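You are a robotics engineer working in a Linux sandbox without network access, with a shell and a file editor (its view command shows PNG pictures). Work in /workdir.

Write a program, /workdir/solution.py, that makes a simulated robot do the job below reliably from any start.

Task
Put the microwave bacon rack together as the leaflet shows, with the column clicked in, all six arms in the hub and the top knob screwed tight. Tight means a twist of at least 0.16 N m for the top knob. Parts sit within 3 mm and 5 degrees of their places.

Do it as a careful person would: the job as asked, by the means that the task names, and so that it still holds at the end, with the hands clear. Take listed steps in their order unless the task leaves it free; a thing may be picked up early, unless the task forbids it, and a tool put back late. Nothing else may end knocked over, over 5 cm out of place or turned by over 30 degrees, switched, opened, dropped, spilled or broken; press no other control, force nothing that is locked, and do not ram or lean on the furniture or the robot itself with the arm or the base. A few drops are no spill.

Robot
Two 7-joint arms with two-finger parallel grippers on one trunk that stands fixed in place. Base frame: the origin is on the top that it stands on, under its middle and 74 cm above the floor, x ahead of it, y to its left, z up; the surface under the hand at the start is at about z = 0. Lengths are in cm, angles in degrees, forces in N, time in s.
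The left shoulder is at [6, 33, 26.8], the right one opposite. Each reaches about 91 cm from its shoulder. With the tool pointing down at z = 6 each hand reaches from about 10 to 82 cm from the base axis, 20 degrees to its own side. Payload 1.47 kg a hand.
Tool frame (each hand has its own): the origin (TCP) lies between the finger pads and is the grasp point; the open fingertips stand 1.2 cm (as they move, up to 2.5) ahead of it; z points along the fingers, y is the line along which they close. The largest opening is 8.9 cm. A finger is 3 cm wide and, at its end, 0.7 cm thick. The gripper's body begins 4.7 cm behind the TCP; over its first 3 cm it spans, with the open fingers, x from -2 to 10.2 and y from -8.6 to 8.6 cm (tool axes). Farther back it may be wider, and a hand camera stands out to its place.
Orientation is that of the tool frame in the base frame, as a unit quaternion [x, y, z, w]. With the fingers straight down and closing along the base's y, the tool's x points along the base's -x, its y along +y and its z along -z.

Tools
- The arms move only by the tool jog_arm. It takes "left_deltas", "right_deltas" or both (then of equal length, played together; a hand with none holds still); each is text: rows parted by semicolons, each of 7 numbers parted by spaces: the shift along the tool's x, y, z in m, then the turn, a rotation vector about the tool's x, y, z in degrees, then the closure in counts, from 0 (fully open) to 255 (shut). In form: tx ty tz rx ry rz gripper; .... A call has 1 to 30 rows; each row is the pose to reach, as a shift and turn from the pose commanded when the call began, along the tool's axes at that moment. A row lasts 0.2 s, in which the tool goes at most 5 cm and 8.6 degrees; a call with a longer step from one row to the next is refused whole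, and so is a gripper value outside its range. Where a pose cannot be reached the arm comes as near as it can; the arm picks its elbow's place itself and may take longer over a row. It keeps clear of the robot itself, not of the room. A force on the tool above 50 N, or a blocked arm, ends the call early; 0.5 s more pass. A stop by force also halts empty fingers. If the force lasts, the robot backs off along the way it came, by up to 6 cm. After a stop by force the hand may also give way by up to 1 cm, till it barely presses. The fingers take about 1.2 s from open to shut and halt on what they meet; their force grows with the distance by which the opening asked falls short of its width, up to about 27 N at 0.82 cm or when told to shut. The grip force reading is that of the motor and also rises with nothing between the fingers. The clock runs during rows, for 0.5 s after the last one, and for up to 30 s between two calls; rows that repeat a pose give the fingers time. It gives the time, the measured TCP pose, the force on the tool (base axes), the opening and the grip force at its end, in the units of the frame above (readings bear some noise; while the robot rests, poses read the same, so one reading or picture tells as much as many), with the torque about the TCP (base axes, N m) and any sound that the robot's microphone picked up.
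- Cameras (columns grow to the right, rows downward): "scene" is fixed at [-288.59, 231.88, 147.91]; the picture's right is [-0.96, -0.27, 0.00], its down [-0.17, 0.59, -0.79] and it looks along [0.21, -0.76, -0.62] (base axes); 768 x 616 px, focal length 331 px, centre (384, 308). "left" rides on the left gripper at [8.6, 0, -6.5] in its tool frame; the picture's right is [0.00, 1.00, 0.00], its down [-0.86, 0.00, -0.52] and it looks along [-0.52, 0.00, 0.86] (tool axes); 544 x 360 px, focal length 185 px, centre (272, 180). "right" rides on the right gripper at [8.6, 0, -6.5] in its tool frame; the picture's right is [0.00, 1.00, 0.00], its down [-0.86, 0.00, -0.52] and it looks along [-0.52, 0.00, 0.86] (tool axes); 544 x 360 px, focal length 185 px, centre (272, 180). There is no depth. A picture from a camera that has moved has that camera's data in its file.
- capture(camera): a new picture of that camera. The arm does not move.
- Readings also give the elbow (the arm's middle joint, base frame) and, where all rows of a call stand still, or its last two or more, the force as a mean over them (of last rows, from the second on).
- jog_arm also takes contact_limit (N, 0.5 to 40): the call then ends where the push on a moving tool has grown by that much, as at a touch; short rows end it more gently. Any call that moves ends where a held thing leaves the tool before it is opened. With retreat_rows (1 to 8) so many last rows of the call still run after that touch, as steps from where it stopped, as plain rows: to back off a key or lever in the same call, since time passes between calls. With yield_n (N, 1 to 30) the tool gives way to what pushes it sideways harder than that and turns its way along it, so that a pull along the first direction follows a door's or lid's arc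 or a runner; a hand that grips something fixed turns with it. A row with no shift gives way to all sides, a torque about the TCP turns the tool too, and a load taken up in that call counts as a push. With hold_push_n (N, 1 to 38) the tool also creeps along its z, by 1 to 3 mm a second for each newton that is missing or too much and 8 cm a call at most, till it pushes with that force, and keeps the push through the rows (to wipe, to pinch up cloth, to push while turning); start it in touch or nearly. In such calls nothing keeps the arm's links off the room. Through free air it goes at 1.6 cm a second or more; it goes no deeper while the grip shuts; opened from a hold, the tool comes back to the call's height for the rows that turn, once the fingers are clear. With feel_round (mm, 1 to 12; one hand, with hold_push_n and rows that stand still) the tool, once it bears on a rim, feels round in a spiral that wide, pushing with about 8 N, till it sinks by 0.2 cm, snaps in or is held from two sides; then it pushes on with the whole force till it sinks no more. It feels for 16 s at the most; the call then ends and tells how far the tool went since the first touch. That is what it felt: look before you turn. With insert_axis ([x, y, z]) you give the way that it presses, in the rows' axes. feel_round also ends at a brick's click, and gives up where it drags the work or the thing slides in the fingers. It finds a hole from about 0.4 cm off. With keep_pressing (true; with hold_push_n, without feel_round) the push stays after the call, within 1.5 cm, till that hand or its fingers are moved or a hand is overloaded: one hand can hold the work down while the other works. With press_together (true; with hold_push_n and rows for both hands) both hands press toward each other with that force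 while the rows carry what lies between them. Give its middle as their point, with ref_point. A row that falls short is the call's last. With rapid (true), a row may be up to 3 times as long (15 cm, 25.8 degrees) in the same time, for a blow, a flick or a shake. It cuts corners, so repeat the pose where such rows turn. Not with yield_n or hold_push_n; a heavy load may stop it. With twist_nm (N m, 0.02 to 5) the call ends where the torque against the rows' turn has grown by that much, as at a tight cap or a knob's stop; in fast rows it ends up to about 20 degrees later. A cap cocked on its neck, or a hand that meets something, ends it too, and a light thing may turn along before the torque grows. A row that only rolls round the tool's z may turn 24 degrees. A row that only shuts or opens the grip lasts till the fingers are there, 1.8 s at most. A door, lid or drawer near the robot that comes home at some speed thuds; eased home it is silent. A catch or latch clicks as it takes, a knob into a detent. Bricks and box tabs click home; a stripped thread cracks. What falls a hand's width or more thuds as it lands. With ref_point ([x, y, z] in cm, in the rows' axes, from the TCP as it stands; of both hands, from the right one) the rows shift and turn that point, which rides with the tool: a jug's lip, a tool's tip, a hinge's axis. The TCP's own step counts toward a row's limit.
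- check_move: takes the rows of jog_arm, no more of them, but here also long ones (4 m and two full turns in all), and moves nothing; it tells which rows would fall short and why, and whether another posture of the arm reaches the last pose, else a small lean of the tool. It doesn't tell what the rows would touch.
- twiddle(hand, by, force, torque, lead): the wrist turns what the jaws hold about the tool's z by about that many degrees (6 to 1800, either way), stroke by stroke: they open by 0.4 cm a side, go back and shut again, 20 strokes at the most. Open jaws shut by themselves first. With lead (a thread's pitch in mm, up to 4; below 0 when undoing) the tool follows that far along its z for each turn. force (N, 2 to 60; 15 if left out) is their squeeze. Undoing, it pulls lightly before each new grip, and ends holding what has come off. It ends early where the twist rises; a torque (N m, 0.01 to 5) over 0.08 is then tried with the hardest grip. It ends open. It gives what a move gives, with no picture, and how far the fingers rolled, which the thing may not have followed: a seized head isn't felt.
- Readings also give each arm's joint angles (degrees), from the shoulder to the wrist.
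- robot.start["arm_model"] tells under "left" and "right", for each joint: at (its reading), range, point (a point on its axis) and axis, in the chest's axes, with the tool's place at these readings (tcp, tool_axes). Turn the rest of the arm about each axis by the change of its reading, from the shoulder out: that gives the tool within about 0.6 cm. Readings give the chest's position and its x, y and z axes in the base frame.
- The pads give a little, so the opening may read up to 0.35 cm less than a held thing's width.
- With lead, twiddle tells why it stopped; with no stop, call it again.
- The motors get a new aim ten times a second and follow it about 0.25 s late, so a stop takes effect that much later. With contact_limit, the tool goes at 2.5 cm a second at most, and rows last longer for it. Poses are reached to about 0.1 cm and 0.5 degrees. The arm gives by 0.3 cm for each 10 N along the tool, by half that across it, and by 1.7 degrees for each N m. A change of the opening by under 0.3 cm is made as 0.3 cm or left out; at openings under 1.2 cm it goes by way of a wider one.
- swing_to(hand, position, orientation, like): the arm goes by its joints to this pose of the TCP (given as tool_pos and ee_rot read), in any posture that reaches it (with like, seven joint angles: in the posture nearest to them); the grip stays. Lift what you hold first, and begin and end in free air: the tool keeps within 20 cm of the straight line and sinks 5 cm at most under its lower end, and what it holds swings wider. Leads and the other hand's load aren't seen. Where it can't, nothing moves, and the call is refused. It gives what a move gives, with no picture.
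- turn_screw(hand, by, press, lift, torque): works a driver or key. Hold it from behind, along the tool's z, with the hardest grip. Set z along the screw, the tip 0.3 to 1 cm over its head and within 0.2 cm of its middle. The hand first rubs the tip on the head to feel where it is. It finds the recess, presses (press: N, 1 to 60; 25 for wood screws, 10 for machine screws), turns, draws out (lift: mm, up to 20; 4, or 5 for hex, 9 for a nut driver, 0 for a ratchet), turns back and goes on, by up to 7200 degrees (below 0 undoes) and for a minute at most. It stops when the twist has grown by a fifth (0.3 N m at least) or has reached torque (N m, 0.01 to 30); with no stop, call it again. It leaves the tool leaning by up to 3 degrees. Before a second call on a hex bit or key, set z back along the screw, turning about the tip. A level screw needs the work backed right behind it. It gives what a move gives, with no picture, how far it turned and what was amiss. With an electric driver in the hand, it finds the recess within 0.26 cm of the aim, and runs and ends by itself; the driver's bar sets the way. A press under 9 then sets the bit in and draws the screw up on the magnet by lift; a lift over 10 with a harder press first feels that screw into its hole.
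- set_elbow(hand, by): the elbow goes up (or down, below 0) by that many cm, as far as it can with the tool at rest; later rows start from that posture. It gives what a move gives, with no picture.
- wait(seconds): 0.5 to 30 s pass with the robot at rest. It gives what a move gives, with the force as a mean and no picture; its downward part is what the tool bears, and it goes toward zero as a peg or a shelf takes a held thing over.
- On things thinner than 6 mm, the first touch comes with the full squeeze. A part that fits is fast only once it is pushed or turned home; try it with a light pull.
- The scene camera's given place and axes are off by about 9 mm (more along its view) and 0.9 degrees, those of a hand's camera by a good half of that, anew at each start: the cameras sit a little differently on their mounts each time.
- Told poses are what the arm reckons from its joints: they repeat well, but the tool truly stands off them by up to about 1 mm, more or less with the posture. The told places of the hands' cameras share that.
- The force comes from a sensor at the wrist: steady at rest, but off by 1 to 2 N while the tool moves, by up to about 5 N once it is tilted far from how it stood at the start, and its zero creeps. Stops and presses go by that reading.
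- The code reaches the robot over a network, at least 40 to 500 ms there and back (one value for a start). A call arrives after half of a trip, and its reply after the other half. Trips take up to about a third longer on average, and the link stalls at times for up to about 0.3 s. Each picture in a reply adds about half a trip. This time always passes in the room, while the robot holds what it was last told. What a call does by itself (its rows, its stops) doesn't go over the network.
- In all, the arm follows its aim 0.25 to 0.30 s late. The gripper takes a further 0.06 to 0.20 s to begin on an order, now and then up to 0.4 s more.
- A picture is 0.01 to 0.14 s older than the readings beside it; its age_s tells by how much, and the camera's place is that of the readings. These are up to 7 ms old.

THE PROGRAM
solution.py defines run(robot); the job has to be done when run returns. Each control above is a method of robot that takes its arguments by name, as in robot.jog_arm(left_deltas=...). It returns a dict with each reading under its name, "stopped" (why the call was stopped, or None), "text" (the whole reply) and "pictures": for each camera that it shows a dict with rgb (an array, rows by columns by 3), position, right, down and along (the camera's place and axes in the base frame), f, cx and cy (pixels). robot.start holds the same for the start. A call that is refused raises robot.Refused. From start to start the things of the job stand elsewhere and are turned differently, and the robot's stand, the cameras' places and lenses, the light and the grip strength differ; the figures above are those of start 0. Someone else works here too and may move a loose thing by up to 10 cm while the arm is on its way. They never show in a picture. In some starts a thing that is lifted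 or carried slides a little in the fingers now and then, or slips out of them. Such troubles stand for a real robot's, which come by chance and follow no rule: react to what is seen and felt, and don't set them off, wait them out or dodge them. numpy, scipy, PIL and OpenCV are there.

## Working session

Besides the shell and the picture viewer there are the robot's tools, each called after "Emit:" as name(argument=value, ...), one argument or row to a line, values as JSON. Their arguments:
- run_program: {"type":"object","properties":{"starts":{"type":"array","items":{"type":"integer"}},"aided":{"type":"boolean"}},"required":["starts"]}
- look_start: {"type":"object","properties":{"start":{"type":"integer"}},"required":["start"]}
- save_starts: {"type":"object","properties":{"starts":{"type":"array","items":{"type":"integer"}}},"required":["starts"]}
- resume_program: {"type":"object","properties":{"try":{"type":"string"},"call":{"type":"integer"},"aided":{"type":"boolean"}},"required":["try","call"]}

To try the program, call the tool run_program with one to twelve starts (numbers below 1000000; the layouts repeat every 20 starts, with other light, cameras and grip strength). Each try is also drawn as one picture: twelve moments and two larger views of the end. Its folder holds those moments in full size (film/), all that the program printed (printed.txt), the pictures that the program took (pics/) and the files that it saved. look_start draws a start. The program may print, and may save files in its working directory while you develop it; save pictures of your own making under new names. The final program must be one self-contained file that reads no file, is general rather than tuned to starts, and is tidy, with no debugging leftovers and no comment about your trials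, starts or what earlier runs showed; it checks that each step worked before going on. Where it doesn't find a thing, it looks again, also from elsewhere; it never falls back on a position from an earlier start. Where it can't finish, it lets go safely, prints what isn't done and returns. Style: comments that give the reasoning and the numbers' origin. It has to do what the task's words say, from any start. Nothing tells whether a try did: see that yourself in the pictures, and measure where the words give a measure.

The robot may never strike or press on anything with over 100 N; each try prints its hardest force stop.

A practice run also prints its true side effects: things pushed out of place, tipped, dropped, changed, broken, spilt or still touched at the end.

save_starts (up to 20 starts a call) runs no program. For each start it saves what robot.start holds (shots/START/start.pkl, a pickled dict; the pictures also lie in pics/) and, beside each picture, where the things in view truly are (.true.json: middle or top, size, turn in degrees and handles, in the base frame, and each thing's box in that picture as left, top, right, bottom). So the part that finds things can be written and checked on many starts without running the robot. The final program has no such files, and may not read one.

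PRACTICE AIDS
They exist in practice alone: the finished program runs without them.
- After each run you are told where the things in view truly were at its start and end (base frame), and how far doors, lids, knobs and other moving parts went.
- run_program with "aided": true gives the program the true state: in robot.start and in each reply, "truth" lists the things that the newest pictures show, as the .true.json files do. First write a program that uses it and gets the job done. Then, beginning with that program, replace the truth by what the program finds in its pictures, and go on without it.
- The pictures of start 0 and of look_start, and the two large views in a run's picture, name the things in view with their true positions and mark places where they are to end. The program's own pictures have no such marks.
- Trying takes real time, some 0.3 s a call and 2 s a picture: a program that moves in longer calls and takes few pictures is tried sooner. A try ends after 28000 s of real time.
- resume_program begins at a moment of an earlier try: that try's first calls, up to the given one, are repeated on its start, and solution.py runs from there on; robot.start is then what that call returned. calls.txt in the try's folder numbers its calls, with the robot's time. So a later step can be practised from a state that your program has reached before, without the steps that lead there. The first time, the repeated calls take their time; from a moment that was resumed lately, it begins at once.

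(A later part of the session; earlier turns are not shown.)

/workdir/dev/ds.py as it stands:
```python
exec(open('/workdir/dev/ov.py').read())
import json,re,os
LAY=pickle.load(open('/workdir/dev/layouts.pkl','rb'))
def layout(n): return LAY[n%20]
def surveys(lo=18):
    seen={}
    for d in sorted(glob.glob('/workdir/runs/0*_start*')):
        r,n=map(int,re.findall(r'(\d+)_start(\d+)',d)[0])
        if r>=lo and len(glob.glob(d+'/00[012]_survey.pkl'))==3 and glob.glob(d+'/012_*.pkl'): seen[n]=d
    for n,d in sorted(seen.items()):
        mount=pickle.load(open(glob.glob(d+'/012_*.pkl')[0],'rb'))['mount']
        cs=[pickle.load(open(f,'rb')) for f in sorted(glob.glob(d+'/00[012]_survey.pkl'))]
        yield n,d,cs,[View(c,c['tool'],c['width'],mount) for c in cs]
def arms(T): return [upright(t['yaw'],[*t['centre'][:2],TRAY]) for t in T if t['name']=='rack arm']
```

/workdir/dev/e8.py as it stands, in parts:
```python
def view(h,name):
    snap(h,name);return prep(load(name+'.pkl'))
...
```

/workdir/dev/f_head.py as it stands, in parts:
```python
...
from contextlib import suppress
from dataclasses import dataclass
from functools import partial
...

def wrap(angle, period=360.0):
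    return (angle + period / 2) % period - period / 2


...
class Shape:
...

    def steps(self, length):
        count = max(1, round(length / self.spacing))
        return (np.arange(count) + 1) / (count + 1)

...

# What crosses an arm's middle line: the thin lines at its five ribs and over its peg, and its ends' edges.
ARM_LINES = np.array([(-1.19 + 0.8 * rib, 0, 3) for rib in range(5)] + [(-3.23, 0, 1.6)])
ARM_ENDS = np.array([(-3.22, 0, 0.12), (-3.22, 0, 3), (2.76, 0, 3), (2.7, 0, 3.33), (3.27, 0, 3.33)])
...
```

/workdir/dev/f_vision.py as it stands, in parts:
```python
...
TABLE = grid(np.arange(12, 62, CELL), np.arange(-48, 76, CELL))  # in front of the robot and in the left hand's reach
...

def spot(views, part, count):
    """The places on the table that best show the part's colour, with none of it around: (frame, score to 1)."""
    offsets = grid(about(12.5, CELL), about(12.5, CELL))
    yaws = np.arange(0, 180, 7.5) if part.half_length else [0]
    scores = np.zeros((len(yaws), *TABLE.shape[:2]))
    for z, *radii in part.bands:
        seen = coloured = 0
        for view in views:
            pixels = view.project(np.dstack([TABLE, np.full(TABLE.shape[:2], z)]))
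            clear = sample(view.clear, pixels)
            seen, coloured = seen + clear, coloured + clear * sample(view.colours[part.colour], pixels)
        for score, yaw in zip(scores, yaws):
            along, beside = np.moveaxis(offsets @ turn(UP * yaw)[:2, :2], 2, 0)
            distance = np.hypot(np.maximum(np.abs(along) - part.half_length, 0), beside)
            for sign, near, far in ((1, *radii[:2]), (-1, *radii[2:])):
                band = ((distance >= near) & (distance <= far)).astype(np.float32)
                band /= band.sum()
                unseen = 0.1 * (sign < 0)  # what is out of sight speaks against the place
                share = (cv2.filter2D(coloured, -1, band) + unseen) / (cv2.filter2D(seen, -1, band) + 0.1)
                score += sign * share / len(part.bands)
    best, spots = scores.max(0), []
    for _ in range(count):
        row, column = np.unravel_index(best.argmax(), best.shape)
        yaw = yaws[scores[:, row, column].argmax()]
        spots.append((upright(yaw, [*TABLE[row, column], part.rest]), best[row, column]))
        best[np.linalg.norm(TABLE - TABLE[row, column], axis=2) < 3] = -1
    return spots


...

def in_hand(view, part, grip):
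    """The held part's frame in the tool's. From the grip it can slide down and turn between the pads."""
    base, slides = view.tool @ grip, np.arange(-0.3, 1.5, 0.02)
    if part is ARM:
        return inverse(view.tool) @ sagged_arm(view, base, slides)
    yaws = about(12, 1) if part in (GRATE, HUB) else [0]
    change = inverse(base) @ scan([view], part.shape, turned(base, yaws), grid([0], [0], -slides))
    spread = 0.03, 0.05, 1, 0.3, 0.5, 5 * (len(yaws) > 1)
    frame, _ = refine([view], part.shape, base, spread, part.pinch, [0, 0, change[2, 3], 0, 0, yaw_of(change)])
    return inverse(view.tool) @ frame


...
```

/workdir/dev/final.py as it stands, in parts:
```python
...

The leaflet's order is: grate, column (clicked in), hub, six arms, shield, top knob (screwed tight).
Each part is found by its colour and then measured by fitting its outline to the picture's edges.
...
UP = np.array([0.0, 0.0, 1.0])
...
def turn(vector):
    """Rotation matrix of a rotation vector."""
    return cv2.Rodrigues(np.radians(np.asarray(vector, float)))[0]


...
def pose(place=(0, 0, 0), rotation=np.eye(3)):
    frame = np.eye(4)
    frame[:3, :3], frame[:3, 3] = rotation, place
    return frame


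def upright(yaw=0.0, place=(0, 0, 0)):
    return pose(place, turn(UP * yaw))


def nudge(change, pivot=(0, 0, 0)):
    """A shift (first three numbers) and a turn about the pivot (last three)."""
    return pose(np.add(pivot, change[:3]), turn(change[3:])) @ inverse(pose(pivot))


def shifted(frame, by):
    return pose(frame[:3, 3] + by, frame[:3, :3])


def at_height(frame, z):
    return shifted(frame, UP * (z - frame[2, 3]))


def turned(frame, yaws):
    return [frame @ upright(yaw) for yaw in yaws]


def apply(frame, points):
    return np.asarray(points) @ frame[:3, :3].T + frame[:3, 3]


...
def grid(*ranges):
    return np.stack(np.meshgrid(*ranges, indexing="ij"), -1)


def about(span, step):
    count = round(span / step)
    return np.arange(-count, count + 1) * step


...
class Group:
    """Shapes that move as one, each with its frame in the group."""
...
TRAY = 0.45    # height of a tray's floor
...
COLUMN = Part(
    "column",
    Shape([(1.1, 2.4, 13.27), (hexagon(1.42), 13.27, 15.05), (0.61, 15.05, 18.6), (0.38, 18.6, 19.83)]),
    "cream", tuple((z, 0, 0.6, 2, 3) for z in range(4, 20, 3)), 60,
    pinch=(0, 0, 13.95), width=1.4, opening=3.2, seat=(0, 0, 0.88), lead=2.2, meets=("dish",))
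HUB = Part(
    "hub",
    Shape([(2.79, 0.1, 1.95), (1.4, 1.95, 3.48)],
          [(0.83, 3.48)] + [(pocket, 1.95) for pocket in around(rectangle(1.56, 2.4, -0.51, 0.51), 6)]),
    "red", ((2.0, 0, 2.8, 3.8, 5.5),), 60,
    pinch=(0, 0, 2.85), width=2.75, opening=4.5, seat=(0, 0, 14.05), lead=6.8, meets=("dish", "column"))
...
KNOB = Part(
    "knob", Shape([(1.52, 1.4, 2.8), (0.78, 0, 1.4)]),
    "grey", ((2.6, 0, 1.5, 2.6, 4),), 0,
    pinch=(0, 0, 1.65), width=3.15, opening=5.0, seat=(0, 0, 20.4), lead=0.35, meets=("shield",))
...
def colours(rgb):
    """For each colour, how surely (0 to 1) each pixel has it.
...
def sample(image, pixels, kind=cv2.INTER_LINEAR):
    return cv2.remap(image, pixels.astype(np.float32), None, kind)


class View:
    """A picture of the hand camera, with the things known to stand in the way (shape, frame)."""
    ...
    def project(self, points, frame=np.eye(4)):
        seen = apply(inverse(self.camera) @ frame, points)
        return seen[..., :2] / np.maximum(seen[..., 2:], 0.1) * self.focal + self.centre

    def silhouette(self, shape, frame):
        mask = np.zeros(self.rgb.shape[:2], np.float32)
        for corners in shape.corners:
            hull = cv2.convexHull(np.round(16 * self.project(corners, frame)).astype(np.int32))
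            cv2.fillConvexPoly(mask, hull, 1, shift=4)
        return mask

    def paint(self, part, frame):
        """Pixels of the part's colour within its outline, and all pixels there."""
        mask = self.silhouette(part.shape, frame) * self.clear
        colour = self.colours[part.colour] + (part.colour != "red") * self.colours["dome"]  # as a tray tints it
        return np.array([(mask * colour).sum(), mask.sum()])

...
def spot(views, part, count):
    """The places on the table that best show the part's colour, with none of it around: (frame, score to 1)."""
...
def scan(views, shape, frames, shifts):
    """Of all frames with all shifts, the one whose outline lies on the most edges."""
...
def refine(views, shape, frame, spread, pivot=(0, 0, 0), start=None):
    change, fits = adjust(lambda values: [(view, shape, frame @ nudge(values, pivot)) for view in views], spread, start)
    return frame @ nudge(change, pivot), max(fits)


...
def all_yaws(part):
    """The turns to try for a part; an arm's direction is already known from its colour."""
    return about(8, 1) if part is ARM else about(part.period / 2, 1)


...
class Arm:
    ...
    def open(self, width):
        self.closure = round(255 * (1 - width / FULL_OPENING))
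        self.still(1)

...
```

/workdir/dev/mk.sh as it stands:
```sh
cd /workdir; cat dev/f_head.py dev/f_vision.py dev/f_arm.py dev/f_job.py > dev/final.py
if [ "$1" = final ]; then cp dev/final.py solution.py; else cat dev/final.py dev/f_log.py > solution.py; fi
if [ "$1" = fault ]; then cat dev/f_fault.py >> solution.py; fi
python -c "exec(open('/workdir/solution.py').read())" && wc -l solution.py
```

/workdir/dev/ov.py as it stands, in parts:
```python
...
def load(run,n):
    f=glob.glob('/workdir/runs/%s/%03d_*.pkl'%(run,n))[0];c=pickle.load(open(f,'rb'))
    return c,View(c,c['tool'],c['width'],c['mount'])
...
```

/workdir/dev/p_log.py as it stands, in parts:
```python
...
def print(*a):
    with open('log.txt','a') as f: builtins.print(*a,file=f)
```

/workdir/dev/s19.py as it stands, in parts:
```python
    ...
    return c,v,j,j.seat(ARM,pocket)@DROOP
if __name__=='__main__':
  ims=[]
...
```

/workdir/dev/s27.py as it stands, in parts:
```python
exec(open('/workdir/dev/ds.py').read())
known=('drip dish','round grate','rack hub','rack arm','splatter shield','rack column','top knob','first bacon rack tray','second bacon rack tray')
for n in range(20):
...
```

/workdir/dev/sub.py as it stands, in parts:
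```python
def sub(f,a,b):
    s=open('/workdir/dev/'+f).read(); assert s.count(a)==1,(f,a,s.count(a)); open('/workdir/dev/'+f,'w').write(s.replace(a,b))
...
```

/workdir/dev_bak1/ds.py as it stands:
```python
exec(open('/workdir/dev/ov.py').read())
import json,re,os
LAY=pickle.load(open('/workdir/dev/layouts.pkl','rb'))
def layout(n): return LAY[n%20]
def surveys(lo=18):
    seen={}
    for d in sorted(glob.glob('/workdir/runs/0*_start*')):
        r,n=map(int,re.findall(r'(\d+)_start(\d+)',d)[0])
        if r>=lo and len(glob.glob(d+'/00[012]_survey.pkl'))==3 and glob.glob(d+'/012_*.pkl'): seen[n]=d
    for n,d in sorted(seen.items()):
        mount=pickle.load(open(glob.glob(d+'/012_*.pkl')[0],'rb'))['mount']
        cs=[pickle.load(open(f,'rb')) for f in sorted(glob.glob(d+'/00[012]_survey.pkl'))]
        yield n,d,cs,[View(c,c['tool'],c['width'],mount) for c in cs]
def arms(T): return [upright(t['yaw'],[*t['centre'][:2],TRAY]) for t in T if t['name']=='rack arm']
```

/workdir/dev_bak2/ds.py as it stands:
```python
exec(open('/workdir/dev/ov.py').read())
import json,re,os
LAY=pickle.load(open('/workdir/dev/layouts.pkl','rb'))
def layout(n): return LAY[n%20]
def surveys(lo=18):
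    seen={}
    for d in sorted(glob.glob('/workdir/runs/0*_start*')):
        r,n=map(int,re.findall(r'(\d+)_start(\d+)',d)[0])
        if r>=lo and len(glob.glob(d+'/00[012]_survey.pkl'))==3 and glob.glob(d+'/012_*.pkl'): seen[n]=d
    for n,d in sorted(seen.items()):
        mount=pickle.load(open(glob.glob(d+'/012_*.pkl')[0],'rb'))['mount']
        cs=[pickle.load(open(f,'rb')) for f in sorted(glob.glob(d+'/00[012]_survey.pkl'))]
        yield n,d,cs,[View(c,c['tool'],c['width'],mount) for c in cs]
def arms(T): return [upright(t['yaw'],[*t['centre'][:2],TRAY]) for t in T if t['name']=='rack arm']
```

View /workdir/dev/m0.png

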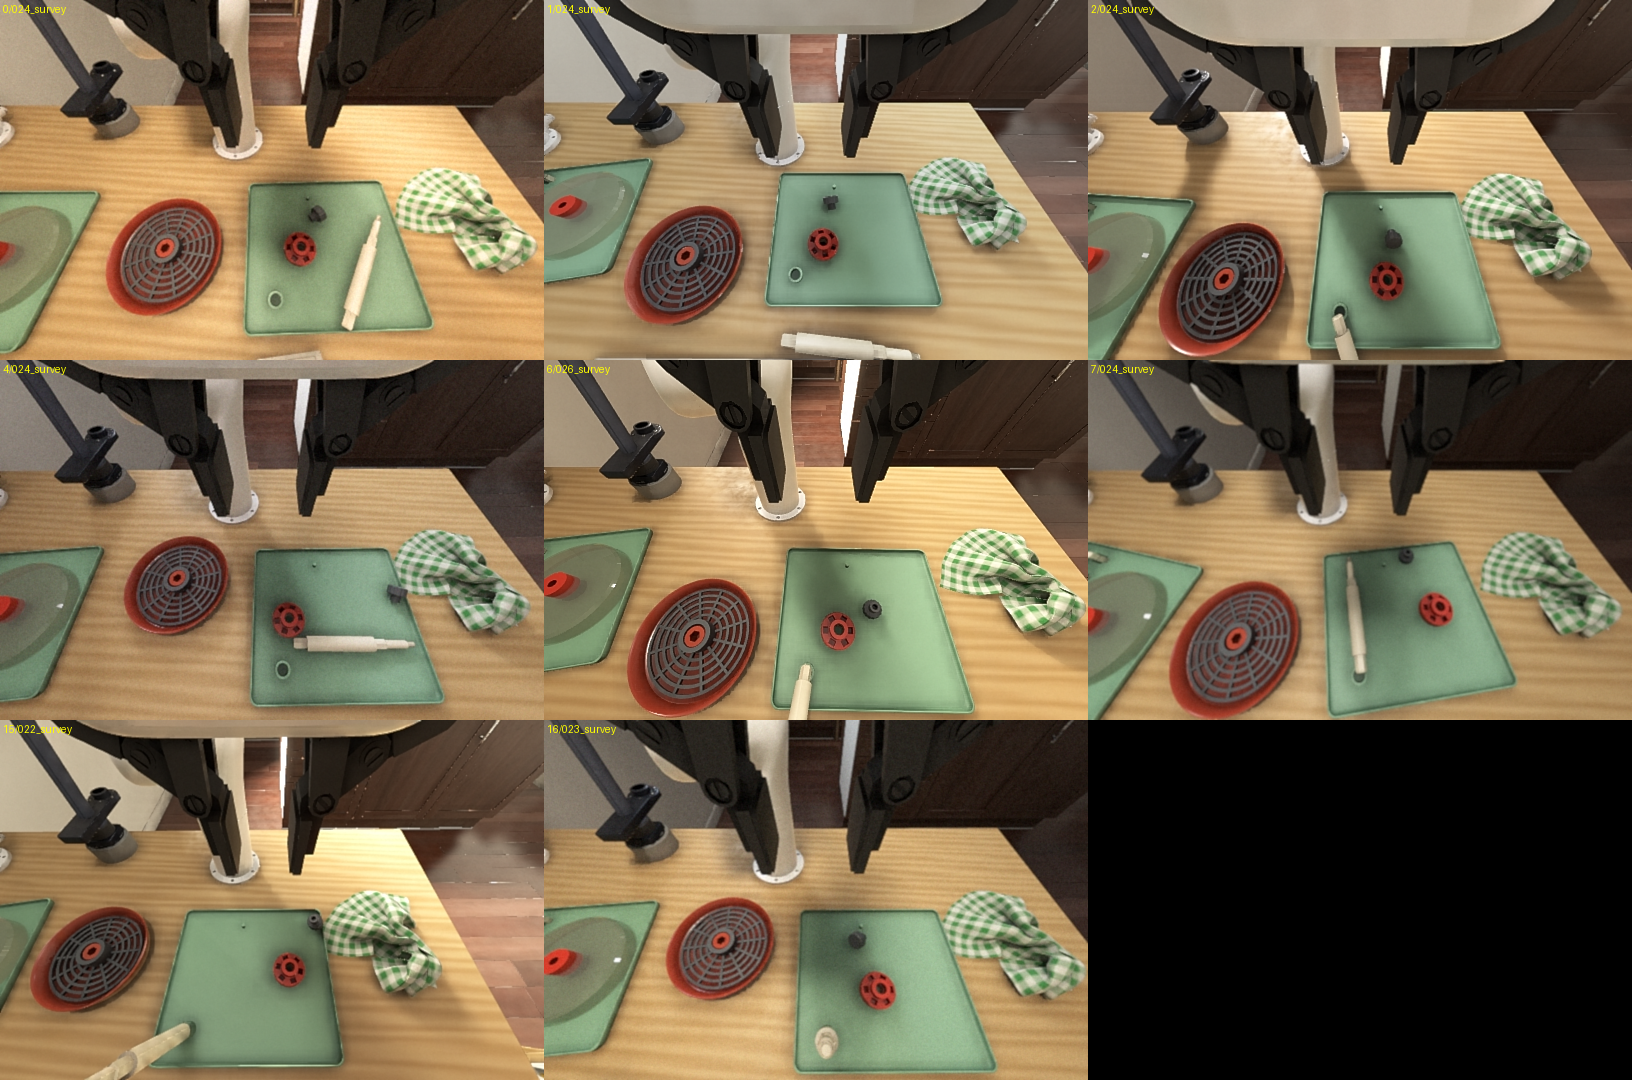

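```bash
cd /workdir; export OMP_NUM_THREADS=1 OPENBLAS_NUM_THREADS=1; cat > dev/s28.py <<'E'
exec(open('/workdir/dev/ds.py').read())
import time
from dataclasses import replace
def cases():
    for d in sorted(glob.glob('/workdir/runs/033_start*'))+['/workdir/runs/031_start73','/workdir/runs/029_start2']+sorted(glob.glob('/workdir/runs/034_start*')):
        F=sorted(glob.glob(d+'/*_survey.pkl'))
        F=F[3:11] if '031' in d else F[-8:]
        cs=[pickle.load(open(f,'rb')) for f in F]
        T={t['name']:t for c in cs for t in c['truth']}
        yield d.split('/')[-1],cs,[View(c,c['tool'],c['width'],c['mount']) for c in cs],T
NAMES={'column':'rack column','hub':'rack hub','knob':'top knob'}
MID={'column':9.95,'hub':1.75,'knob':1.4}
def attitude(frame,middle,tilt,yaw=0): return frame@upright(yaw)@pose(rotation=turn([0,tilt,0]))@pose([0,0,-middle])
def find_fallen(views,part):
    found=[]
    mid=MID[part.name]
    if part is COLUMN:
        guesses=[f for f,s in spot(views,part,2)]
        for z in (1.3,2.7,4.5,7):
            guesses+=[attitude(at_height(f,z),mid-2,90) for f,s in spot(views,replace(part,bands=((z,0,0.8,2,3),),half_length=4),2) if s>0.2]
        for g in guesses:
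            tips=[g@nudge([0,0,0,a,b,0],(0,0,mid)) for a in about(3,3) for b in about(30,3)] if g[2,2]<0.5 else [g@nudge([0,0,0,a,b,0],(0,0,mid)) for a in about(10,2.5) for b in about(10,2.5)]
            f=scan(views,part.shape,tips,grid(about(0.9,0.3),about(0.6,0.3),[0]))
            f,_=refine(views,part.shape,f,(1,1,0,5,5,0),(0,0,mid))
            f=scan(views,part.shape,[f,f@nudge([0,0,0,0,180,0],(0,0,mid-2))],grid([0],[0],about(8,0.1)))
            f,fit=refine(views,part.shape,f,(1,1,1,5,5,0),(0,0,mid))
            found.append((f,fit))
    else:
        for g,s in spot(views,part,2):
            g=at_height(g,mid+0.45)
            tips=[attitude(g,mid,t,y) for t in range(0,181,15) for y in np.linspace(0,360,max(1,round(24*math.sin(math.radians(t)))),endpoint=False)]
            f=scan(views,part.shape,tips,grid(*[about(0.5,0.25)]*3))
            f=scan(views,part.shape,turned(f,all_yaws(part)[::5]),grid(*[about(0.3,0.1)]*3))
            found.append(refine(views,part.shape,f,(1,1,1,10,10,0),(0,0,mid)))
    out=[]
    for f,fit in found:
        col,area=sum(v.paint(part,f) for v in views)
        out.append((fit*col/(area+100),fit,f))
    return sorted(out,key=lambda e:-e[0])
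if __name__=='__main__':
  for k,(name,cs,V,T) in enumerate(cases()):
    if k%2!=int(sys.argv[1]): continue
    for part in (COLUMN,HUB,KNOB):
        t=T[NAMES[part.name]]
        if t['tilt']==0 and part is not HUB or '031' in name and part is not COLUMN or '029' in name and part is not HUB: continue
        t0=time.time();R=find_fallen(V,part);m,fit,f=R[0]
        c=apply(f,(0,0,MID[part.name]))
        print(name,part.name,'tilt',t['tilt'],'-> %.1f'%np.degrees(np.arccos(f[2,2])),'err',c-t['centre'],'merit %.2f fit %.2f'%(m,fit),'others',[round(r[0],2) for r in R[1:] if np.linalg.norm(r[2][:3,3]-f[:3,3])>0.7][:3],'%.0fs'%(time.time()-t0),flush=True)
E
(python dev/s28.py 0 > /tmp/a0 & python dev/s28.py 1 > /tmp/a1; wait); cat /tmp/a0 /tmp/a1 | sort -k2,2 -s
```

```text
033_start0 column tilt 90 -> 89.4 err [ 0.06 -0.09  0.21] merit 0.79 fit 0.85 others [np.float64(0.35), np.float64(0.3), np.float64(0.28)] 15s
033_start15 column tilt 10 -> 9.5 err [-0.04  0.04 -0.1 ] merit 0.83 fit 0.92 others [np.float64(0.47), np.float64(0.41), np.float64(0.4)] 14s
033_start2 column tilt 99 -> 98.1 err [-0.21 -0.06  0.15] merit 0.81 fit 0.89 others [np.float64(0.46), np.float64(0.42), np.float64(0.25)] 14s
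033_start6 column tilt 61 -> 168.2 err [-36.87  -3.03   6.23] merit 0.56 fit 0.74 others [np.float64(0.41), np.float64(0.39), np.float64(0.39)] 16s
031_start73 column tilt 90 -> 89.2 err [-0.01 -0.11 -0.  ] merit 0.66 fit 0.73 others [np.float64(0.46), np.float64(0.35), np.float64(0.34)] 14s
033_start1 column tilt 90 -> 103.0 err [ 0.14 -0.05  0.98] merit 0.71 fit 0.74 others [np.float64(0.46), np.float64(0.39), np.float64(0.35)] 15s
033_start16 column tilt 4 -> 4.2 err [ 0.03 -0.08  0.03] merit 0.66 fit 0.76 others [np.float64(0.6), np.float64(0.32), np.float64(0.31)] 16s
033_start4 column tilt 90 -> 89.2 err [-0.07 -0.15  0.15] merit 0.85 fit 0.87 others [np.float64(0.82), np.float64(0.59), np.float64(0.46)] 14s
033_start7 column tilt 97 -> 4.5 err [ 19.59 -24.58   8.24] merit 0.44 fit 0.53 others [np.float64(0.44), np.float64(0.44), np.float64(0.43)] 16s
033_start0 hub tilt 0 -> 174.7 err [-0.08  0.03 -1.06] merit 0.57 fit 0.74 others [np.float64(0.16)] 12s
033_start15 hub tilt 0 -> 175.9 err [-0.01  0.07 -1.31] merit 0.69 fit 0.88 others [np.float64(0.19)] 12s
033_start2 hub tilt 0 -> 0.7 err [0.05 0.01 0.09] merit 0.73 fit 0.89 others [np.float64(0.16)] 13s
033_start6 hub tilt 0 -> 0.2 err [ 0.05 -0.01  0.02] merit 0.80 fit 1.00 others [np.float64(0.19)] 13s
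033_start1 hub tilt 0 -> 138.1 err [-0.19  0.39 -1.27] merit 0.70 fit 0.88 others [np.float32(0.2)] 12s
033_start16 hub tilt 0 -> 138.7 err [-0.12  0.27 -0.93] merit 0.55 fit 0.70 others [np.float64(0.2)] 12s
033_start4 hub tilt 0 -> 174.3 err [-0.01  0.08 -1.33] merit 0.66 fit 0.84 others [np.float64(0.15)] 12s
033_start7 hub tilt 0 -> 173.3 err [-0.13  0.08 -0.95] merit 0.55 fit 0.72 others [np.float64(0.17)] 12s
029_start2 hub tilt 135 -> 134.8 err [0.07 0.03 0.01] merit 0.83 fit 0.87 others [np.float64(0.13)] 10s
033_start0 knob tilt 90 -> 34.8 err [-0.45  0.8  -0.41] merit 0.53 fit 0.81 others [np.float64(0.19)] 5s
033_start15 knob tilt 159 -> 34.6 err [-0.41  0.3  -1.12] merit 0.59 fit 0.80 others [np.float64(0.11)] 5s
033_start2 knob tilt 62 -> 63.2 err [-0.05  0.04  0.07] merit 0.58 fit 0.86 others [np.float64(0.27)] 5s
033_start6 knob tilt 180 -> 178.6 err [ 0.08 -0.   -0.02] merit 0.67 fit 0.94 others [np.float64(0.26)] 5s
033_start1 knob tilt 62 -> 44.2 err [-0.41  0.4  -0.7 ] merit 0.43 fit 0.67 others [np.float64(0.17)] 5s
033_start16 knob tilt 62 -> 31.4 err [ 0.09  0.26 -0.67] merit 0.58 fit 0.78 others [np.float64(0.15)] 5s
033_start4 knob tilt 62 -> 38.4 err [-0.42  0.1  -0.5 ] merit 0.43 fit 0.63 others [np.float64(0.13)] 5s
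033_start7 knob tilt 180 -> 48.5 err [-0.58 -0.04 -0.64] merit 0.55 fit 0.85 others [np.float64(0.19)] 4s
```

```bash
cd /workdir; export OMP_NUM_THREADS=1 OPENBLAS_NUM_THREADS=1; cat > dev/s29.py <<'E'
__name__='x'
exec(open('/workdir/dev/s28.py').read())
ims=[]
for name,cs,V,T in cases():
    t=T['rack column']
    if t['tilt']<30: continue
    for mode in (0,1):
        if mode:
            for v in V: v.colours['cream']=v.colours['cream']+v.colours['dome']
        S=sorted([(s,z,f) for z in (1.3,2.7,4.5,7) for f,s in spot(V,replace(COLUMN,bands=((z,0,0.8,2,3),),half_length=4),3)],key=lambda e:-e[0])
        print(name,mode,t['centre'],' | '.join('%.2f z%.1f (%.0f %.0f)%s'%(s,z,*f[:2,3],'*' if np.linalg.norm(f[:2,3]-t['centre'][:2])<6 else '') for s,z,f in S[:6]))
E
python dev/s29.py
```

```text
033_start0 0 [35.2, 57.9, 1.5] 0.73 z1.3 (40 56)* | 0.69 z1.3 (37 57)* | 0.67 z1.3 (34 59)* | 0.63 z2.7 (39 55)* | 0.63 z2.7 (36 57)* | 0.60 z2.7 (33 58)*
033_start0 1 [35.2, 57.9, 1.5] 0.79 z1.3 (31 60)* | 0.78 z1.3 (40 56)* | 0.75 z1.3 (34 58)* | 0.72 z2.7 (40 55)* | 0.70 z2.7 (40 -19) | 0.70 z2.7 (32 59)*
033_start1 0 [45.5, 47.3, 1.1] 0.61 z2.7 (17 -23) | 0.61 z2.7 (21 -22) | 0.60 z2.7 (25 -21) | 0.59 z4.5 (46 -48) | 0.58 z1.3 (46 52)* | 0.57 z1.3 (48 15)
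033_start1 1 [45.5, 47.3, 1.1] 0.73 z1.3 (36 -19) | 0.72 z2.7 (37 -19) | 0.71 z2.7 (33 -20) | 0.69 z1.3 (32 -20) | 0.69 z2.7 (16 -22) | 0.64 z1.3 (16 -23)
033_start2 0 [50.5, 42.4, 1.9] 0.76 z2.7 (47 41)* | 0.68 z4.5 (46 -48) | 0.63 z2.7 (50 42)* | 0.61 z2.7 (44 40) | 0.57 z4.5 (42 -48) | 0.55 z1.3 (30 -19)
033_start2 1 [50.5, 42.4, 1.9] 0.76 z2.7 (46 40)* | 0.72 z2.7 (39 -18) | 0.72 z2.7 (27 -18) | 0.71 z1.3 (39 -20) | 0.70 z1.3 (26 -18) | 0.68 z4.5 (46 -48)
033_start4 0 [37.7, 55.9, 1.5] 0.86 z1.3 (38 52)* | 0.83 z1.3 (38 55)* | 0.81 z2.7 (38 51)* | 0.78 z2.7 (38 54)* | 0.76 z1.3 (38 58)* | 0.69 z2.7 (38 57)*
033_start4 1 [37.7, 55.9, 1.5] 0.85 z1.3 (38 51)* | 0.84 z2.7 (38 50)* | 0.82 z1.3 (38 60)* | 0.82 z1.3 (38 56)* | 0.81 z2.7 (38 55)* | 0.79 z2.7 (38 58)*
033_start6 0 [49.2, 39.1, 7.4] 0.59 z2.7 (20 -20) | 0.57 z2.7 (25 -20) | 0.54 z1.3 (52 14) | 0.53 z2.7 (28 -18) | 0.50 z4.5 (22 -18) | 0.49 z1.3 (52 27)
033_start6 1 [49.2, 39.1, 7.4] 0.73 z2.7 (37 -17) | 0.69 z2.7 (40 -16) | 0.67 z2.7 (20 -20) | 0.66 z1.3 (40 -17) | 0.63 z1.3 (36 -18) | 0.61 z1.3 (20 -20)
033_start7 0 [31.0, 41.2, 2.1] 0.79 z2.7 (35 42)* | 0.76 z2.7 (32 42)* | 0.61 z2.7 (29 41)* | 0.59 z1.3 (28 41)* | 0.56 z1.3 (31 42)* | 0.54 z1.3 (51 8)
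033_start7 1 [31.0, 41.2, 2.1] 0.77 z1.3 (27 41)* | 0.76 z2.7 (36 42)* | 0.74 z2.7 (36 -17) | 0.73 z2.7 (24 -15) | 0.71 z1.3 (24 -15) | 0.69 z1.3 (36 -18)
031_start73 0 [38.7, 28.2, 4.1] 0.68 z4.5 (40 33)* | 0.64 z2.7 (40 33)* | 0.62 z4.5 (39 27)* | 0.61 z4.5 (38 24)* | 0.60 z1.3 (12 32) | 0.59 z2.7 (39 30)*
031_start73 1 [38.7, 28.2, 4.1] 0.72 z4.5 (40 34)* | 0.72 z2.7 (42 -22) | 0.71 z2.7 (22 -21) | 0.71 z2.7 (38 -21) | 0.67 z1.3 (21 -22) | 0.67 z1.3 (25 -22)
```

```bash
cd /workdir; export OMP_NUM_THREADS=1 OPENBLAS_NUM_THREADS=1; cat > dev/s30.py <<'E'
__name__='x'
exec(open('/workdir/dev/s28.py').read())
from scipy.optimize import differential_evolution
def lie(views,part,place):
    mid=MID[part.name];slide=7*(part is COLUMN)
    views=[v for v in views if sample(v.clear,v.project(place)[None,None])>0]
    weights=[(v.colours[part.colour]+(part.colour!='red')*v.colours['dome']-0.5)*v.clear for v in views]
    def frame(x): return upright(x[3],place+x[:3])@pose(rotation=turn([0,x[4],0]))@pose([0,0,-mid+2*(slide>0)-x[5]])
    def cost(x):
        f=frame(x)
        return -sum(np.vdot(v.silhouette(part.shape,f),w) for v,w in zip(views,weights))
    r=differential_evolution(cost,[(-1.5,1.5)]*3+[(-90,90),(-180,180),(-slide,slide)],popsize=12,maxiter=50,seed=0,polish=False,strategy=STRAT,tol=0.003)
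    f=frame(r.x)
    f=scan(views,part.shape,turned(f,all_yaws(part)[::5]),[0,0,0])
    f,fit=refine(views,part.shape,f,(1,1,1,10,10,0),(0,0,mid))
    col,area=sum(v.paint(part,f) for v in views)
    return fit*col/(area+100),fit,f,r.nfev,r.fun
STRAT=sys.argv[2]
def find_fallen(views,part):
    S=spot(views,part,1)
    if part is COLUMN:
        S=[(at_height(f,9),s) for f,s in S]+sorted([(at_height(f,z),s) for z in (1.5,3,4.5,7) for f,s in spot(views,replace(part,bands=((z,0,0.8,2,3),),half_length=6),1)],key=lambda e:-e[1])[:2]
    else: S=[(at_height(f,2.3),s) for f,s in S]
    return sorted([lie(views,part,f[:3,3]) for f,s in S],key=lambda e:-e[0])
for k,(name,cs,V,T) in enumerate(cases()):
    if k%2!=int(sys.argv[1]): continue
    for part in (COLUMN,HUB,KNOB):
        t=T[NAMES[part.name]]
        if t['tilt']==0 and part is not HUB or '031' in name and part is not COLUMN or '029' in name and part is not HUB: continue
        t0=time.time();R=find_fallen(V,part);m,fit,f,nf,fun=R[0]
        c=apply(f,(0,0,MID[part.name]))
        print(name,part.name,'tilt',t['tilt'],'-> %.1f'%np.degrees(np.arccos(f[2,2])),'err',c-t['centre'],'merit %.2f fit %.2f'%(m,fit),nf,'%.0f'%fun,'others',['%.2f/%.0f/%.1f'%(r[0],r[4],np.linalg.norm(r[2][:3,3]-f[:3,3])) for r in R[1:]],'%.0fs'%(time.time()-t0),flush=True)
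E
(python dev/s30.py 0 best1bin > /tmp/a0 & python dev/s30.py 1 best1bin > /tmp/a1; wait); cat /tmp/a0 /tmp/a1 | sort -k2,2 -s
```

```text
033_start0 column tilt 90 -> 89.1 err [ 0.39 -0.3   0.24] merit 0.70 fit 0.75 3312 -2844 others ['0.41/-2571/19.3', '0.32/-884/45.0'] 12s
033_start15 column tilt 10 -> 62.9 err [-33.19  -0.73   1.24] merit 0.34 fit 0.36 3168 -1220 others ['0.31/-139/59.5', '0.27/-137/58.3'] 6s
033_start1 column tilt 90 -> 90.1 err [ 0.01 -0.21  0.01] merit 0.81 fit 0.83 3456 -3780 others ['0.52/-3300/1.5', '0.20/-1436/31.5'] 13s
033_start16 column tilt 4 -> 3.7 err [ 0.04 -0.07  0.04] merit 0.64 fit 0.73 3096 -2720 others ['0.33/-3681/11.9', '0.16/-3664/29.4'] 11s
033_start4 column tilt 90 -> 88.7 err [-0.08 -0.78  0.15] merit 0.76 fit 0.79 2808 -3193 others ['0.75/-3185/0.0', '0.28/-2757/84.4'] 11s
033_start7 column tilt 97 -> 96.3 err [2.16 0.33 0.51] merit 0.52 fit 0.55 3168 -2837 others ['0.49/-2838/0.1', '0.23/-941/40.4'] 11s
033_start0 hub tilt 0 -> 38.8 err [-0.53 -0.01 -0.11] merit 0.44 fit 0.53 2880 -1506 others [] 2s
033_start15 hub tilt 0 -> 138.6 err [ 0.45  0.1  -1.29] merit 0.56 fit 0.67 1680 -1456 others [] 1s
033_start1 hub tilt 0 -> 37.1 err [-0.39 -0.05 -0.39] merit 0.46 fit 0.54 1920 -1371 others [] 2s
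033_start16 hub tilt 0 -> 11.5 err [-0.12  0.09 -0.07] merit 0.39 fit 0.48 1680 -1829 others [] 1s
033_start4 hub tilt 0 -> 35.5 err [-0.42 -0.06 -0.26] merit 0.44 fit 0.53 2160 -1538 others [] 2s
033_start7 hub tilt 0 -> 55.7 err [ 0.57 -0.02 -0.36] merit 0.41 fit 0.51 2280 -1522 others [] 2s
029_start2 hub tilt 135 -> 10.6 err [-0.18 -0.17  0.92] merit 0.30 fit 0.33 1380 -2444 others [] 1s
033_start0 knob tilt 90 -> 105.2 err [-0.35  0.19  0.35] merit 0.40 fit 0.57 3060 -350 others [] 2s
033_start15 knob tilt 159 -> 32.9 err [ 0.04  0.39 -0.53] merit 0.48 fit 0.64 2940 -455 others [] 2s
033_start1 knob tilt 62 -> 140.3 err [-0.16  0.13  0.31] merit 0.38 fit 0.56 3060 -264 others [] 2s
033_start16 knob tilt 62 -> 56.5 err [0.03 0.05 0.1 ] merit 0.63 fit 0.83 3060 -459 others [] 2s
033_start4 knob tilt 62 -> 96.2 err [0.04 0.4  0.32] merit 0.46 fit 0.64 2520 -573 others [] 2s
033_start7 knob tilt 180 -> 141.9 err [-0.6   0.01  0.47] merit 0.42 fit 0.59 2820 -331 others [] 2sTraceback (most recent call last):
  File "/workdir/dev/s30.py", line 30, in <module>
    t0=time.time();R=find_fallen(V,part);m,fit,f,nf,fun=R[0]
                     ~~~~~~~~~~~^^^^^^^^
  File "/workdir/dev/s30.py", line 24, in find_fallen
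    return sorted([lie(views,part,f[:3,3]) for f,s in S],key=lambda e:-e[0])
                   ~~~^^^^^^^^^^^^^^^^^^^^
  File "/workdir/dev/s30.py", line 15, in lie
    f,fit=refine(views,part.shape,f,(1,1,1,10,10,0),(0,0,mid))
          ~~~~~~^^^^^^^^^^^^^^^^^^^^^^^^^^^^^^^^^^^^^^^^^^^^^^
  File "<string>", line 474, in refine
  File "<string>", line 456, in adjust
ValueError: need at least one array to concatenate
```

```bash
cd /workdir; export OMP_NUM_THREADS=1 OPENBLAS_NUM_THREADS=1; cat > dev/s31.py <<'E'
__name__='x'
exec(open('/workdir/dev/s28.py').read())
def lowest(part,frame): return apply(frame,np.vstack(part.shape.corners))[:,2].min()
def merit(views,part,f,fit): return fit*sum(v.paint(part,f)@[1,-0.5] for v in views)
def small(views,part):
    mid=MID[part.name];found=[]
    for g,s in spot(views,part,1):
        g=at_height(g,0)
        for t in range(0,181,15):
            body=attitude(pose(),mid,t);body=shifted(body,UP*(0.3-lowest(part,body)))
            shape=Group([(part.shape,body)])
            f=scan(views,shape,turned(g,about(180,15) if t%180 else about(30,5)),grid(about(1,0.2),about(1,0.2),[0]))@body
            f=scan(views,part.shape,turned(f,all_yaws(part)[::5]),[0,0,0])
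            f,fit=refine(views,part.shape,f,(1,1,1,10,10,0),(0,0,mid))
            f,fit=refine(views,part.shape,f,(1,1,1,10,10,3*(part is HUB)),(0,0,mid))
            found.append((merit(views,part,f,fit),fit,f))
    return sorted(found,key=lambda e:-e[0])
for k,(name,cs,V,T) in enumerate(cases()):
    if k%2!=int(sys.argv[1]): continue
    for part in (HUB,KNOB):
        t=T[NAMES[part.name]]
        if '031' in name or '029' in name and part is not HUB: continue
        t0=time.time();R=small(V,part);m,fit,f=R[0]
        c=apply(f,(0,0,MID[part.name]))
        print(name,part.name,'tilt',t['tilt'],'-> %.1f'%np.degrees(np.arccos(f[2,2])),'err',c-t['centre'],'merit %.0f fit %.2f'%(m,fit),'others',['%.0f/%.2f/t%.0f'%(r[0],r[1],np.degrees(np.arccos(r[2][2,2]))) for r in R[1:] if r[2][:3,2]@f[:3,2]<0.97][:2],'%.0fs'%(time.time()-t0),flush=True)
E
(python dev/s31.py 0 > /tmp/a0 & python dev/s31.py 1 > /tmp/a1; wait); cat /tmp/a0 /tmp/a1 | sort -k2,2 -s
```

```text
033_start0 hub tilt 0 -> 1.1 err [-0.07 -0.05  0.19] merit 1277 fit 0.92 others ['936/0.71/t173', '548/0.57/t144'] 11s
033_start15 hub tilt 0 -> 0.3 err [ 0.01 -0.01  0.06] merit 1227 fit 0.91 others ['510/0.60/t99', '492/0.47/t166'] 11s
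033_start2 hub tilt 0 -> 0.4 err [0.05 0.01 0.09] merit 1607 fit 0.93 others ['948/0.59/t174', '803/0.55/t28'] 11s
033_start6 hub tilt 0 -> 0.2 err [ 0.06 -0.01  0.02] merit 1609 fit 1.00 others ['791/0.60/t25', '611/0.62/t178'] 11s
033_start1 hub tilt 0 -> 0.7 err [ 0.01  0.03 -0.05] merit 1133 fit 0.90 others ['569/0.60/t176', '558/0.57/t31'] 11s
033_start16 hub tilt 0 -> 0.7 err [-0.03 -0.12  0.18] merit 1416 fit 0.84 others ['998/0.62/t172', '948/0.59/t16'] 12s
033_start4 hub tilt 0 -> 0.4 err [ 0.01 -0.05  0.03] merit 1233 fit 0.86 others ['609/0.50/t25', '513/0.53/t166'] 11s
033_start7 hub tilt 0 -> 1.2 err [-0.1  -0.03  0.29] merit 1127 fit 0.80 others ['907/0.65/t173', '760/0.57/t26'] 11s
029_start2 hub tilt 135 -> 134.8 err [0.07 0.02 0.01] merit 2134 fit 0.87 others ['1869/0.84/t172', '1559/0.71/t167'] 10s
033_start0 knob tilt 90 -> 88.4 err [ 0.04 -0.02  0.09] merit 296 fit 0.94 others ['260/0.81/t121', '258/0.86/t21'] 5s
033_start15 knob tilt 159 -> 19.9 err [-0.13  0.39 -1.18] merit 329 fit 0.89 others ['322/0.86/t157', '321/0.85/t161'] 5s
033_start2 knob tilt 62 -> 63.2 err [-0.05  0.04  0.07] merit 286 fit 0.86 others ['223/0.71/t23', '216/0.70/t15'] 5s
033_start6 knob tilt 180 -> 178.3 err [ 0.09 -0.01 -0.01] merit 403 fit 0.94 others ['389/0.95/t4', '386/0.90/t50'] 5s
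033_start1 knob tilt 62 -> 48.0 err [-0.5   0.32 -0.51] merit 159 fit 0.71 others ['154/0.66/t83', '151/0.63/t114'] 5s
033_start16 knob tilt 62 -> 65.3 err [0.08 0.04 0.18] merit 355 fit 0.80 others ['346/0.78/t49', '333/0.79/t30'] 5s
033_start4 knob tilt 62 -> 105.7 err [0.14 0.14 0.49] merit 323 fit 0.71 others ['303/0.65/t144', '280/0.57/t72'] 5s
033_start7 knob tilt 180 -> 52.7 err [-0.64  0.04 -0.58] merit 219 fit 0.87 others ['204/0.83/t15', '199/0.78/t72'] 5s
```

```bash
cd /workdir; export OMP_NUM_THREADS=1 OPENBLAS_NUM_THREADS=1; cat > dev/s32.py <<'E'
__name__='x'
exec(open('/workdir/dev/s28.py').read())
def merit(views,part,f,fit):
    col,area=sum(v.paint(part,f) for v in views);return fit*col/(area+300)
def column(views,part=COLUMN):
    mid=7.8;found=[]
    S=[(s,at_height(f,z),90) for z in (1.5,3,4.5,7) for f,s in spot(views,replace(part,bands=((z,0,0.8,2,3),),half_length=5),1)]
    S+=[(s,at_height(f,mid+TRAY),0) for f,s in spot(views,part,2)]
    for s,g,t0 in S:
        for t in about(24,12) if t0 else about(6,6):
            f=attitude(g,mid,t0+t)
            f=scan(views,part.shape,[f@nudge([0,0,0,a,b,0],(0,0,mid)) for a in about(4 if t0 else 10,2) for b in about(4,4)],grid(about(0.9,0.3),about(0.6,0.3),[0]))
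            for span in (7,1):
                f,_=refine(views,part.shape,f,(1,1,0,5,5,0),(0,0,mid))
                f=scan(views,part.shape,[f,f@nudge([0,0,0,0,180,0],(0,0,mid))],grid([0],[0],about(span,0.1)))
            f,fit=refine(views,part.shape,f,(1,1,1,5,5,0),(0,0,mid))
            found.append((merit(views,part,f,fit),fit,f))
    return sorted(found,key=lambda e:-e[0])
for k,(name,cs,V,T) in enumerate(cases()):
    if k%2!=int(sys.argv[1]): continue
    for part in (COLUMN,):
        t=T[NAMES[part.name]]
        if '029' in name: continue
        t0=time.time();R=column(V,part);m,fit,f=R[0]
        c=apply(f,(0,0,MID[part.name]))
        print(name,part.name,'tilt',t['tilt'],'-> %.1f'%np.degrees(np.arccos(f[2,2])),'err',c-t['centre'],'merit %.2f fit %.2f'%(m,fit),'hits',sum(np.linalg.norm(r[2][:3,3]-f[:3,3])<0.7 for r in R),'others',['%.2f/%.2f/t%.0f/%.0f'%(r[0],r[1],np.degrees(np.arccos(r[2][2,2])),np.linalg.norm(r[2][:3,3]-f[:3,3])) for r in R[1:] if np.linalg.norm(r[2][:3,3]-f[:3,3])>0.7][:3],'%.0fs'%(time.time()-t0),flush=True)
E
(python dev/s32.py 0 > /tmp/a0 & python dev/s32.py 1 > /tmp/a1; wait); cat /tmp/a0 /tmp/a1 | sort -k2,2 -s
```

```text
033_start0 column tilt 90 -> 89.3 err [ 0.06 -0.09  0.21] merit 0.77 fit 0.85 hits 3 others ['0.64/0.76/t93/1', '0.63/0.78/t99/2', '0.49/0.67/t74/3'] 17s
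033_start15 column tilt 10 -> 9.5 err [-0.04  0.04 -0.1 ] merit 0.81 fit 0.92 hits 2 others ['0.44/0.57/t13/27', '0.43/0.54/t14/31', '0.40/0.52/t9/30'] 16s
033_start2 column tilt 99 -> 98.2 err [-0.21 -0.06  0.15] merit 0.78 fit 0.89 hits 4 others ['0.57/0.65/t101/2', '0.46/0.66/t76/3', '0.42/0.53/t109/2'] 16s
033_start6 column tilt 61 -> 81.9 err [15.48 13.06 -0.72] merit 0.57 fit 0.72 hits 1 others ['0.52/0.66/t77/1', '0.39/0.46/t67/8', '0.38/0.57/t175/42'] 18s
031_start73 column tilt 90 -> 89.2 err [-0.01 -0.13 -0.01] merit 0.64 fit 0.73 hits 5 others ['0.45/0.55/t106/3', '0.44/0.54/t107/3', '0.43/0.51/t106/3'] 17s
033_start1 column tilt 90 -> 89.5 err [ 0.03 -0.07  0.02] merit 0.79 fit 0.83 hits 5 others ['0.69/0.95/t4/34', '0.66/0.78/t67/2', '0.60/0.69/t112/4'] 17s
033_start16 column tilt 4 -> 4.2 err [ 0.03 -0.08  0.02] merit 0.70 fit 0.82 hits 3 others ['0.55/0.74/t7/32', '0.36/0.46/t70/37', '0.31/0.38/t89/38'] 19s
033_start4 column tilt 90 -> 89.2 err [-0.07 -0.15  0.15] merit 0.82 fit 0.87 hits 7 others ['0.79/0.86/t96/2', '0.70/0.81/t111/3', '0.69/0.78/t106/2'] 17s
033_start7 column tilt 97 -> 105.9 err [-0.16  0.08 -0.28] merit 0.59 fit 0.70 hits 1 others ['0.56/0.62/t96/3', '0.54/0.59/t96/3', '0.51/0.63/t90/4'] 17s
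```

```bash
cd /workdir; export OMP_NUM_THREADS=1 OPENBLAS_NUM_THREADS=1; python - <<'E'
exec(open('dev/sub.py').read())
sub('f_head.py','from dataclasses import dataclass','from dataclasses import dataclass, replace')
sub('f_head.py','''def wrap(angle''','''def tilt_of(frame):
    return math.degrees(math.acos(np.clip(frame[2, 2], -1, 1)))


def wrap(angle''')
sub('f_head.py','''    def steps(self, length):''','''    def lowest(self, frame):
        return apply(frame, np.vstack(self.corners))[:, 2].min()

    def steps(self, length):''')
sub('f_head.py','''
# What crosses an arm's''','''
# The parts that can topple, as they are then gripped: across the middle of their thickest length.
TOPPLED = {COLUMN: replace(COLUMN, pinch=(0, 0, 7.8), width=2.2, opening=4.5),
           HUB: replace(HUB, pinch=(0, 0, 1.0), width=5.5, opening=7.5),
           KNOB: replace(KNOB, pinch=(0, 0, 2.1))}

# What crosses an arm's''')
sub('f_vision.py','def spot(views, part, count):','def spot(views, part, count, region=True):')
sub('f_vision.py','best, spots = scores.max(0), []','best, spots = np.where(region, scores.max(0), -1), []')
sub('f_vision.py','''def in_hand(''','''def find_fallen(views, part, near):
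    """The frame of a part that has dropped from the hand near a place, in whatever attitude; or None."""
    region = np.linalg.norm(TABLE - near[:2], axis=2) < 22  # the column's length and a bounce
    long, middle = part.colour == "cream", np.array(part.pinch)
    starts = []  # (where its middle is, its tilt, the turns to try)
    for frame, _ in spot(views, part, 2, region):
        for tilt in (0, 5, 10) if long else range(0, 181, 15):  # the column leans in its holder by up to 10 degrees
            lowest = part.shape.lowest(pose(rotation=turn([0, tilt, 0])) @ pose(-middle))
            starts.append((at_height(frame, TRAY - lowest), tilt, about(180, 15)))
    for z in (1.5, 3, 4.5, 7) if long else ():  # lying, it may rest on the rims of dish, tray and holder
        (frame, _), = spot(views, replace(part, bands=((z, 0, 0.8, 2, 3),), half_length=5), 1, region)
        starts += [(at_height(frame, z), tilt, about(4, 2)) for tilt in range(60, 121, 6)]
    best, most = None, 0
    for place, tilt, yaws in starts:
        body = pose(rotation=turn([0, tilt, 0])) @ pose(-middle)
        shifts = grid(about(1, 0.25), about(1, 0.25), about(0.6 * long, 0.3))
        frame = scan(views, Group([(part.shape, body)]), turned(place, yaws), shifts) @ body
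        for span in (7, 1):
            if long:  # the shaft fits anywhere along itself and either way round
                frame, _ = refine(views, part.shape, frame, (1, 1, 0, 5, 5, 0), middle)
                ways = [frame, frame @ nudge([0, 0, 0, 0, 180, 0], middle)]
                frame = scan(views, part.shape, ways, grid([0], [0], about(span, 0.1)))
            frame = scan(views, part.shape, turned(frame, all_yaws(part)[::5]), [0, 0, 0])
            frame, fit = refine(views, part.shape, frame, (1, 1, 1, 10, 10, 0), middle)
        merit = fit ** 2 * sum(view.paint(part, frame) @ [1, -0.5] for view in views)
        if fit > 0.6 and merit > most and part.shape.lowest(frame) > -0.4:
            best, most = frame, merit
    return best


def in_hand(''')
E
sh dev/mk.sh; cat > dev/s33.py <<'E'
exec(open('/workdir/dev/ds.py').read())
import time
FF=find_fallen
__name__='x'
exec(open('/workdir/dev/s28.py').read().split("def attitude")[0].replace("exec(open('/workdir/dev/ds.py').read())",""))
for k,(name,cs,V,T) in enumerate(cases()):
    if k%2!=int(sys.argv[1]): continue
    n=int(name.split('start')[1])
    for part in (COLUMN,HUB,KNOB):
        if part.name not in sys.argv[2]: continue
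        t=T[NAMES[part.name]]
        if '031' in name and part is not COLUMN or '029' in name and part is not HUB: continue
        near=np.array([x['centre'] for x in layout(n) if x['name']==NAMES[part.name]][0]) if part is COLUMN else np.array(t['centre'])+[8,-10,0]
        t0=time.time();f=FF(V,TOPPLED[part],near)
        if f is None: print(name,part.name,'none');continue
        c=apply(f,(0,0,MID[part.name]))
        print(name,part.name,'tilt',t['tilt'],'-> %.1f'%tilt_of(f),'err',c-t['centre'],'%.0fs'%(time.time()-t0),flush=True)
E
(python dev/s33.py 0 column,hub > /tmp/a0 & python dev/s33.py 1 column,hub > /tmp/a1; wait); cat /tmp/a0 /tmp/a1 | sort -k2,2 -s
```

```text
1391 solution.py
033_start0 column tilt 90 -> 89.5 err [ 0.06 -0.1   0.2 ] 47s
033_start15 column tilt 10 -> 9.5 err [-0.04  0.04 -0.09] 51s
033_start2 column tilt 99 -> 98.1 err [-0.21 -0.05  0.15] 54s
033_start6 column tilt 61 -> 87.7 err [-1.38  1.76 -3.02] 46s
031_start73 column tilt 90 -> 89.4 err [ 0.   -0.07 -0.02] 58s
033_start1 column tilt 90 -> 89.6 err [ 0.02 -0.11  0.03] 46s
033_start16 column tilt 4 -> 4.3 err [ 0.02 -0.09  0.02] 46s
033_start4 column tilt 90 -> 89.3 err [-0.07 -0.15  0.14] 56s
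033_start7 column tilt 97 -> 96.7 err [0.03 0.08 0.24] 48s
033_start0 hub tilt 0 -> 0.8 err [-0.07 -0.04  0.19] 23s
033_start15 hub tilt 0 -> 0.5 err [ 0.01 -0.01  0.07] 26s
033_start2 hub tilt 0 -> 0.6 err [0.05 0.01 0.09] 25s
033_start6 hub tilt 0 -> 0.2 err [ 0.06 -0.01  0.02] 24s
033_start1 hub tilt 0 -> 0.7 err [ 0.01  0.03 -0.05] 23s
033_start16 hub tilt 0 -> 0.7 err [-0.03 -0.12  0.18] 24s
033_start4 hub tilt 0 -> 0.7 err [ 0.01 -0.04  0.02] 26s
033_start7 hub tilt 0 -> 1.2 err [-0.1  -0.03  0.28] 23s
029_start2 hub tilt 135 -> 134.8 err [0.07 0.02 0.01] 23s
```

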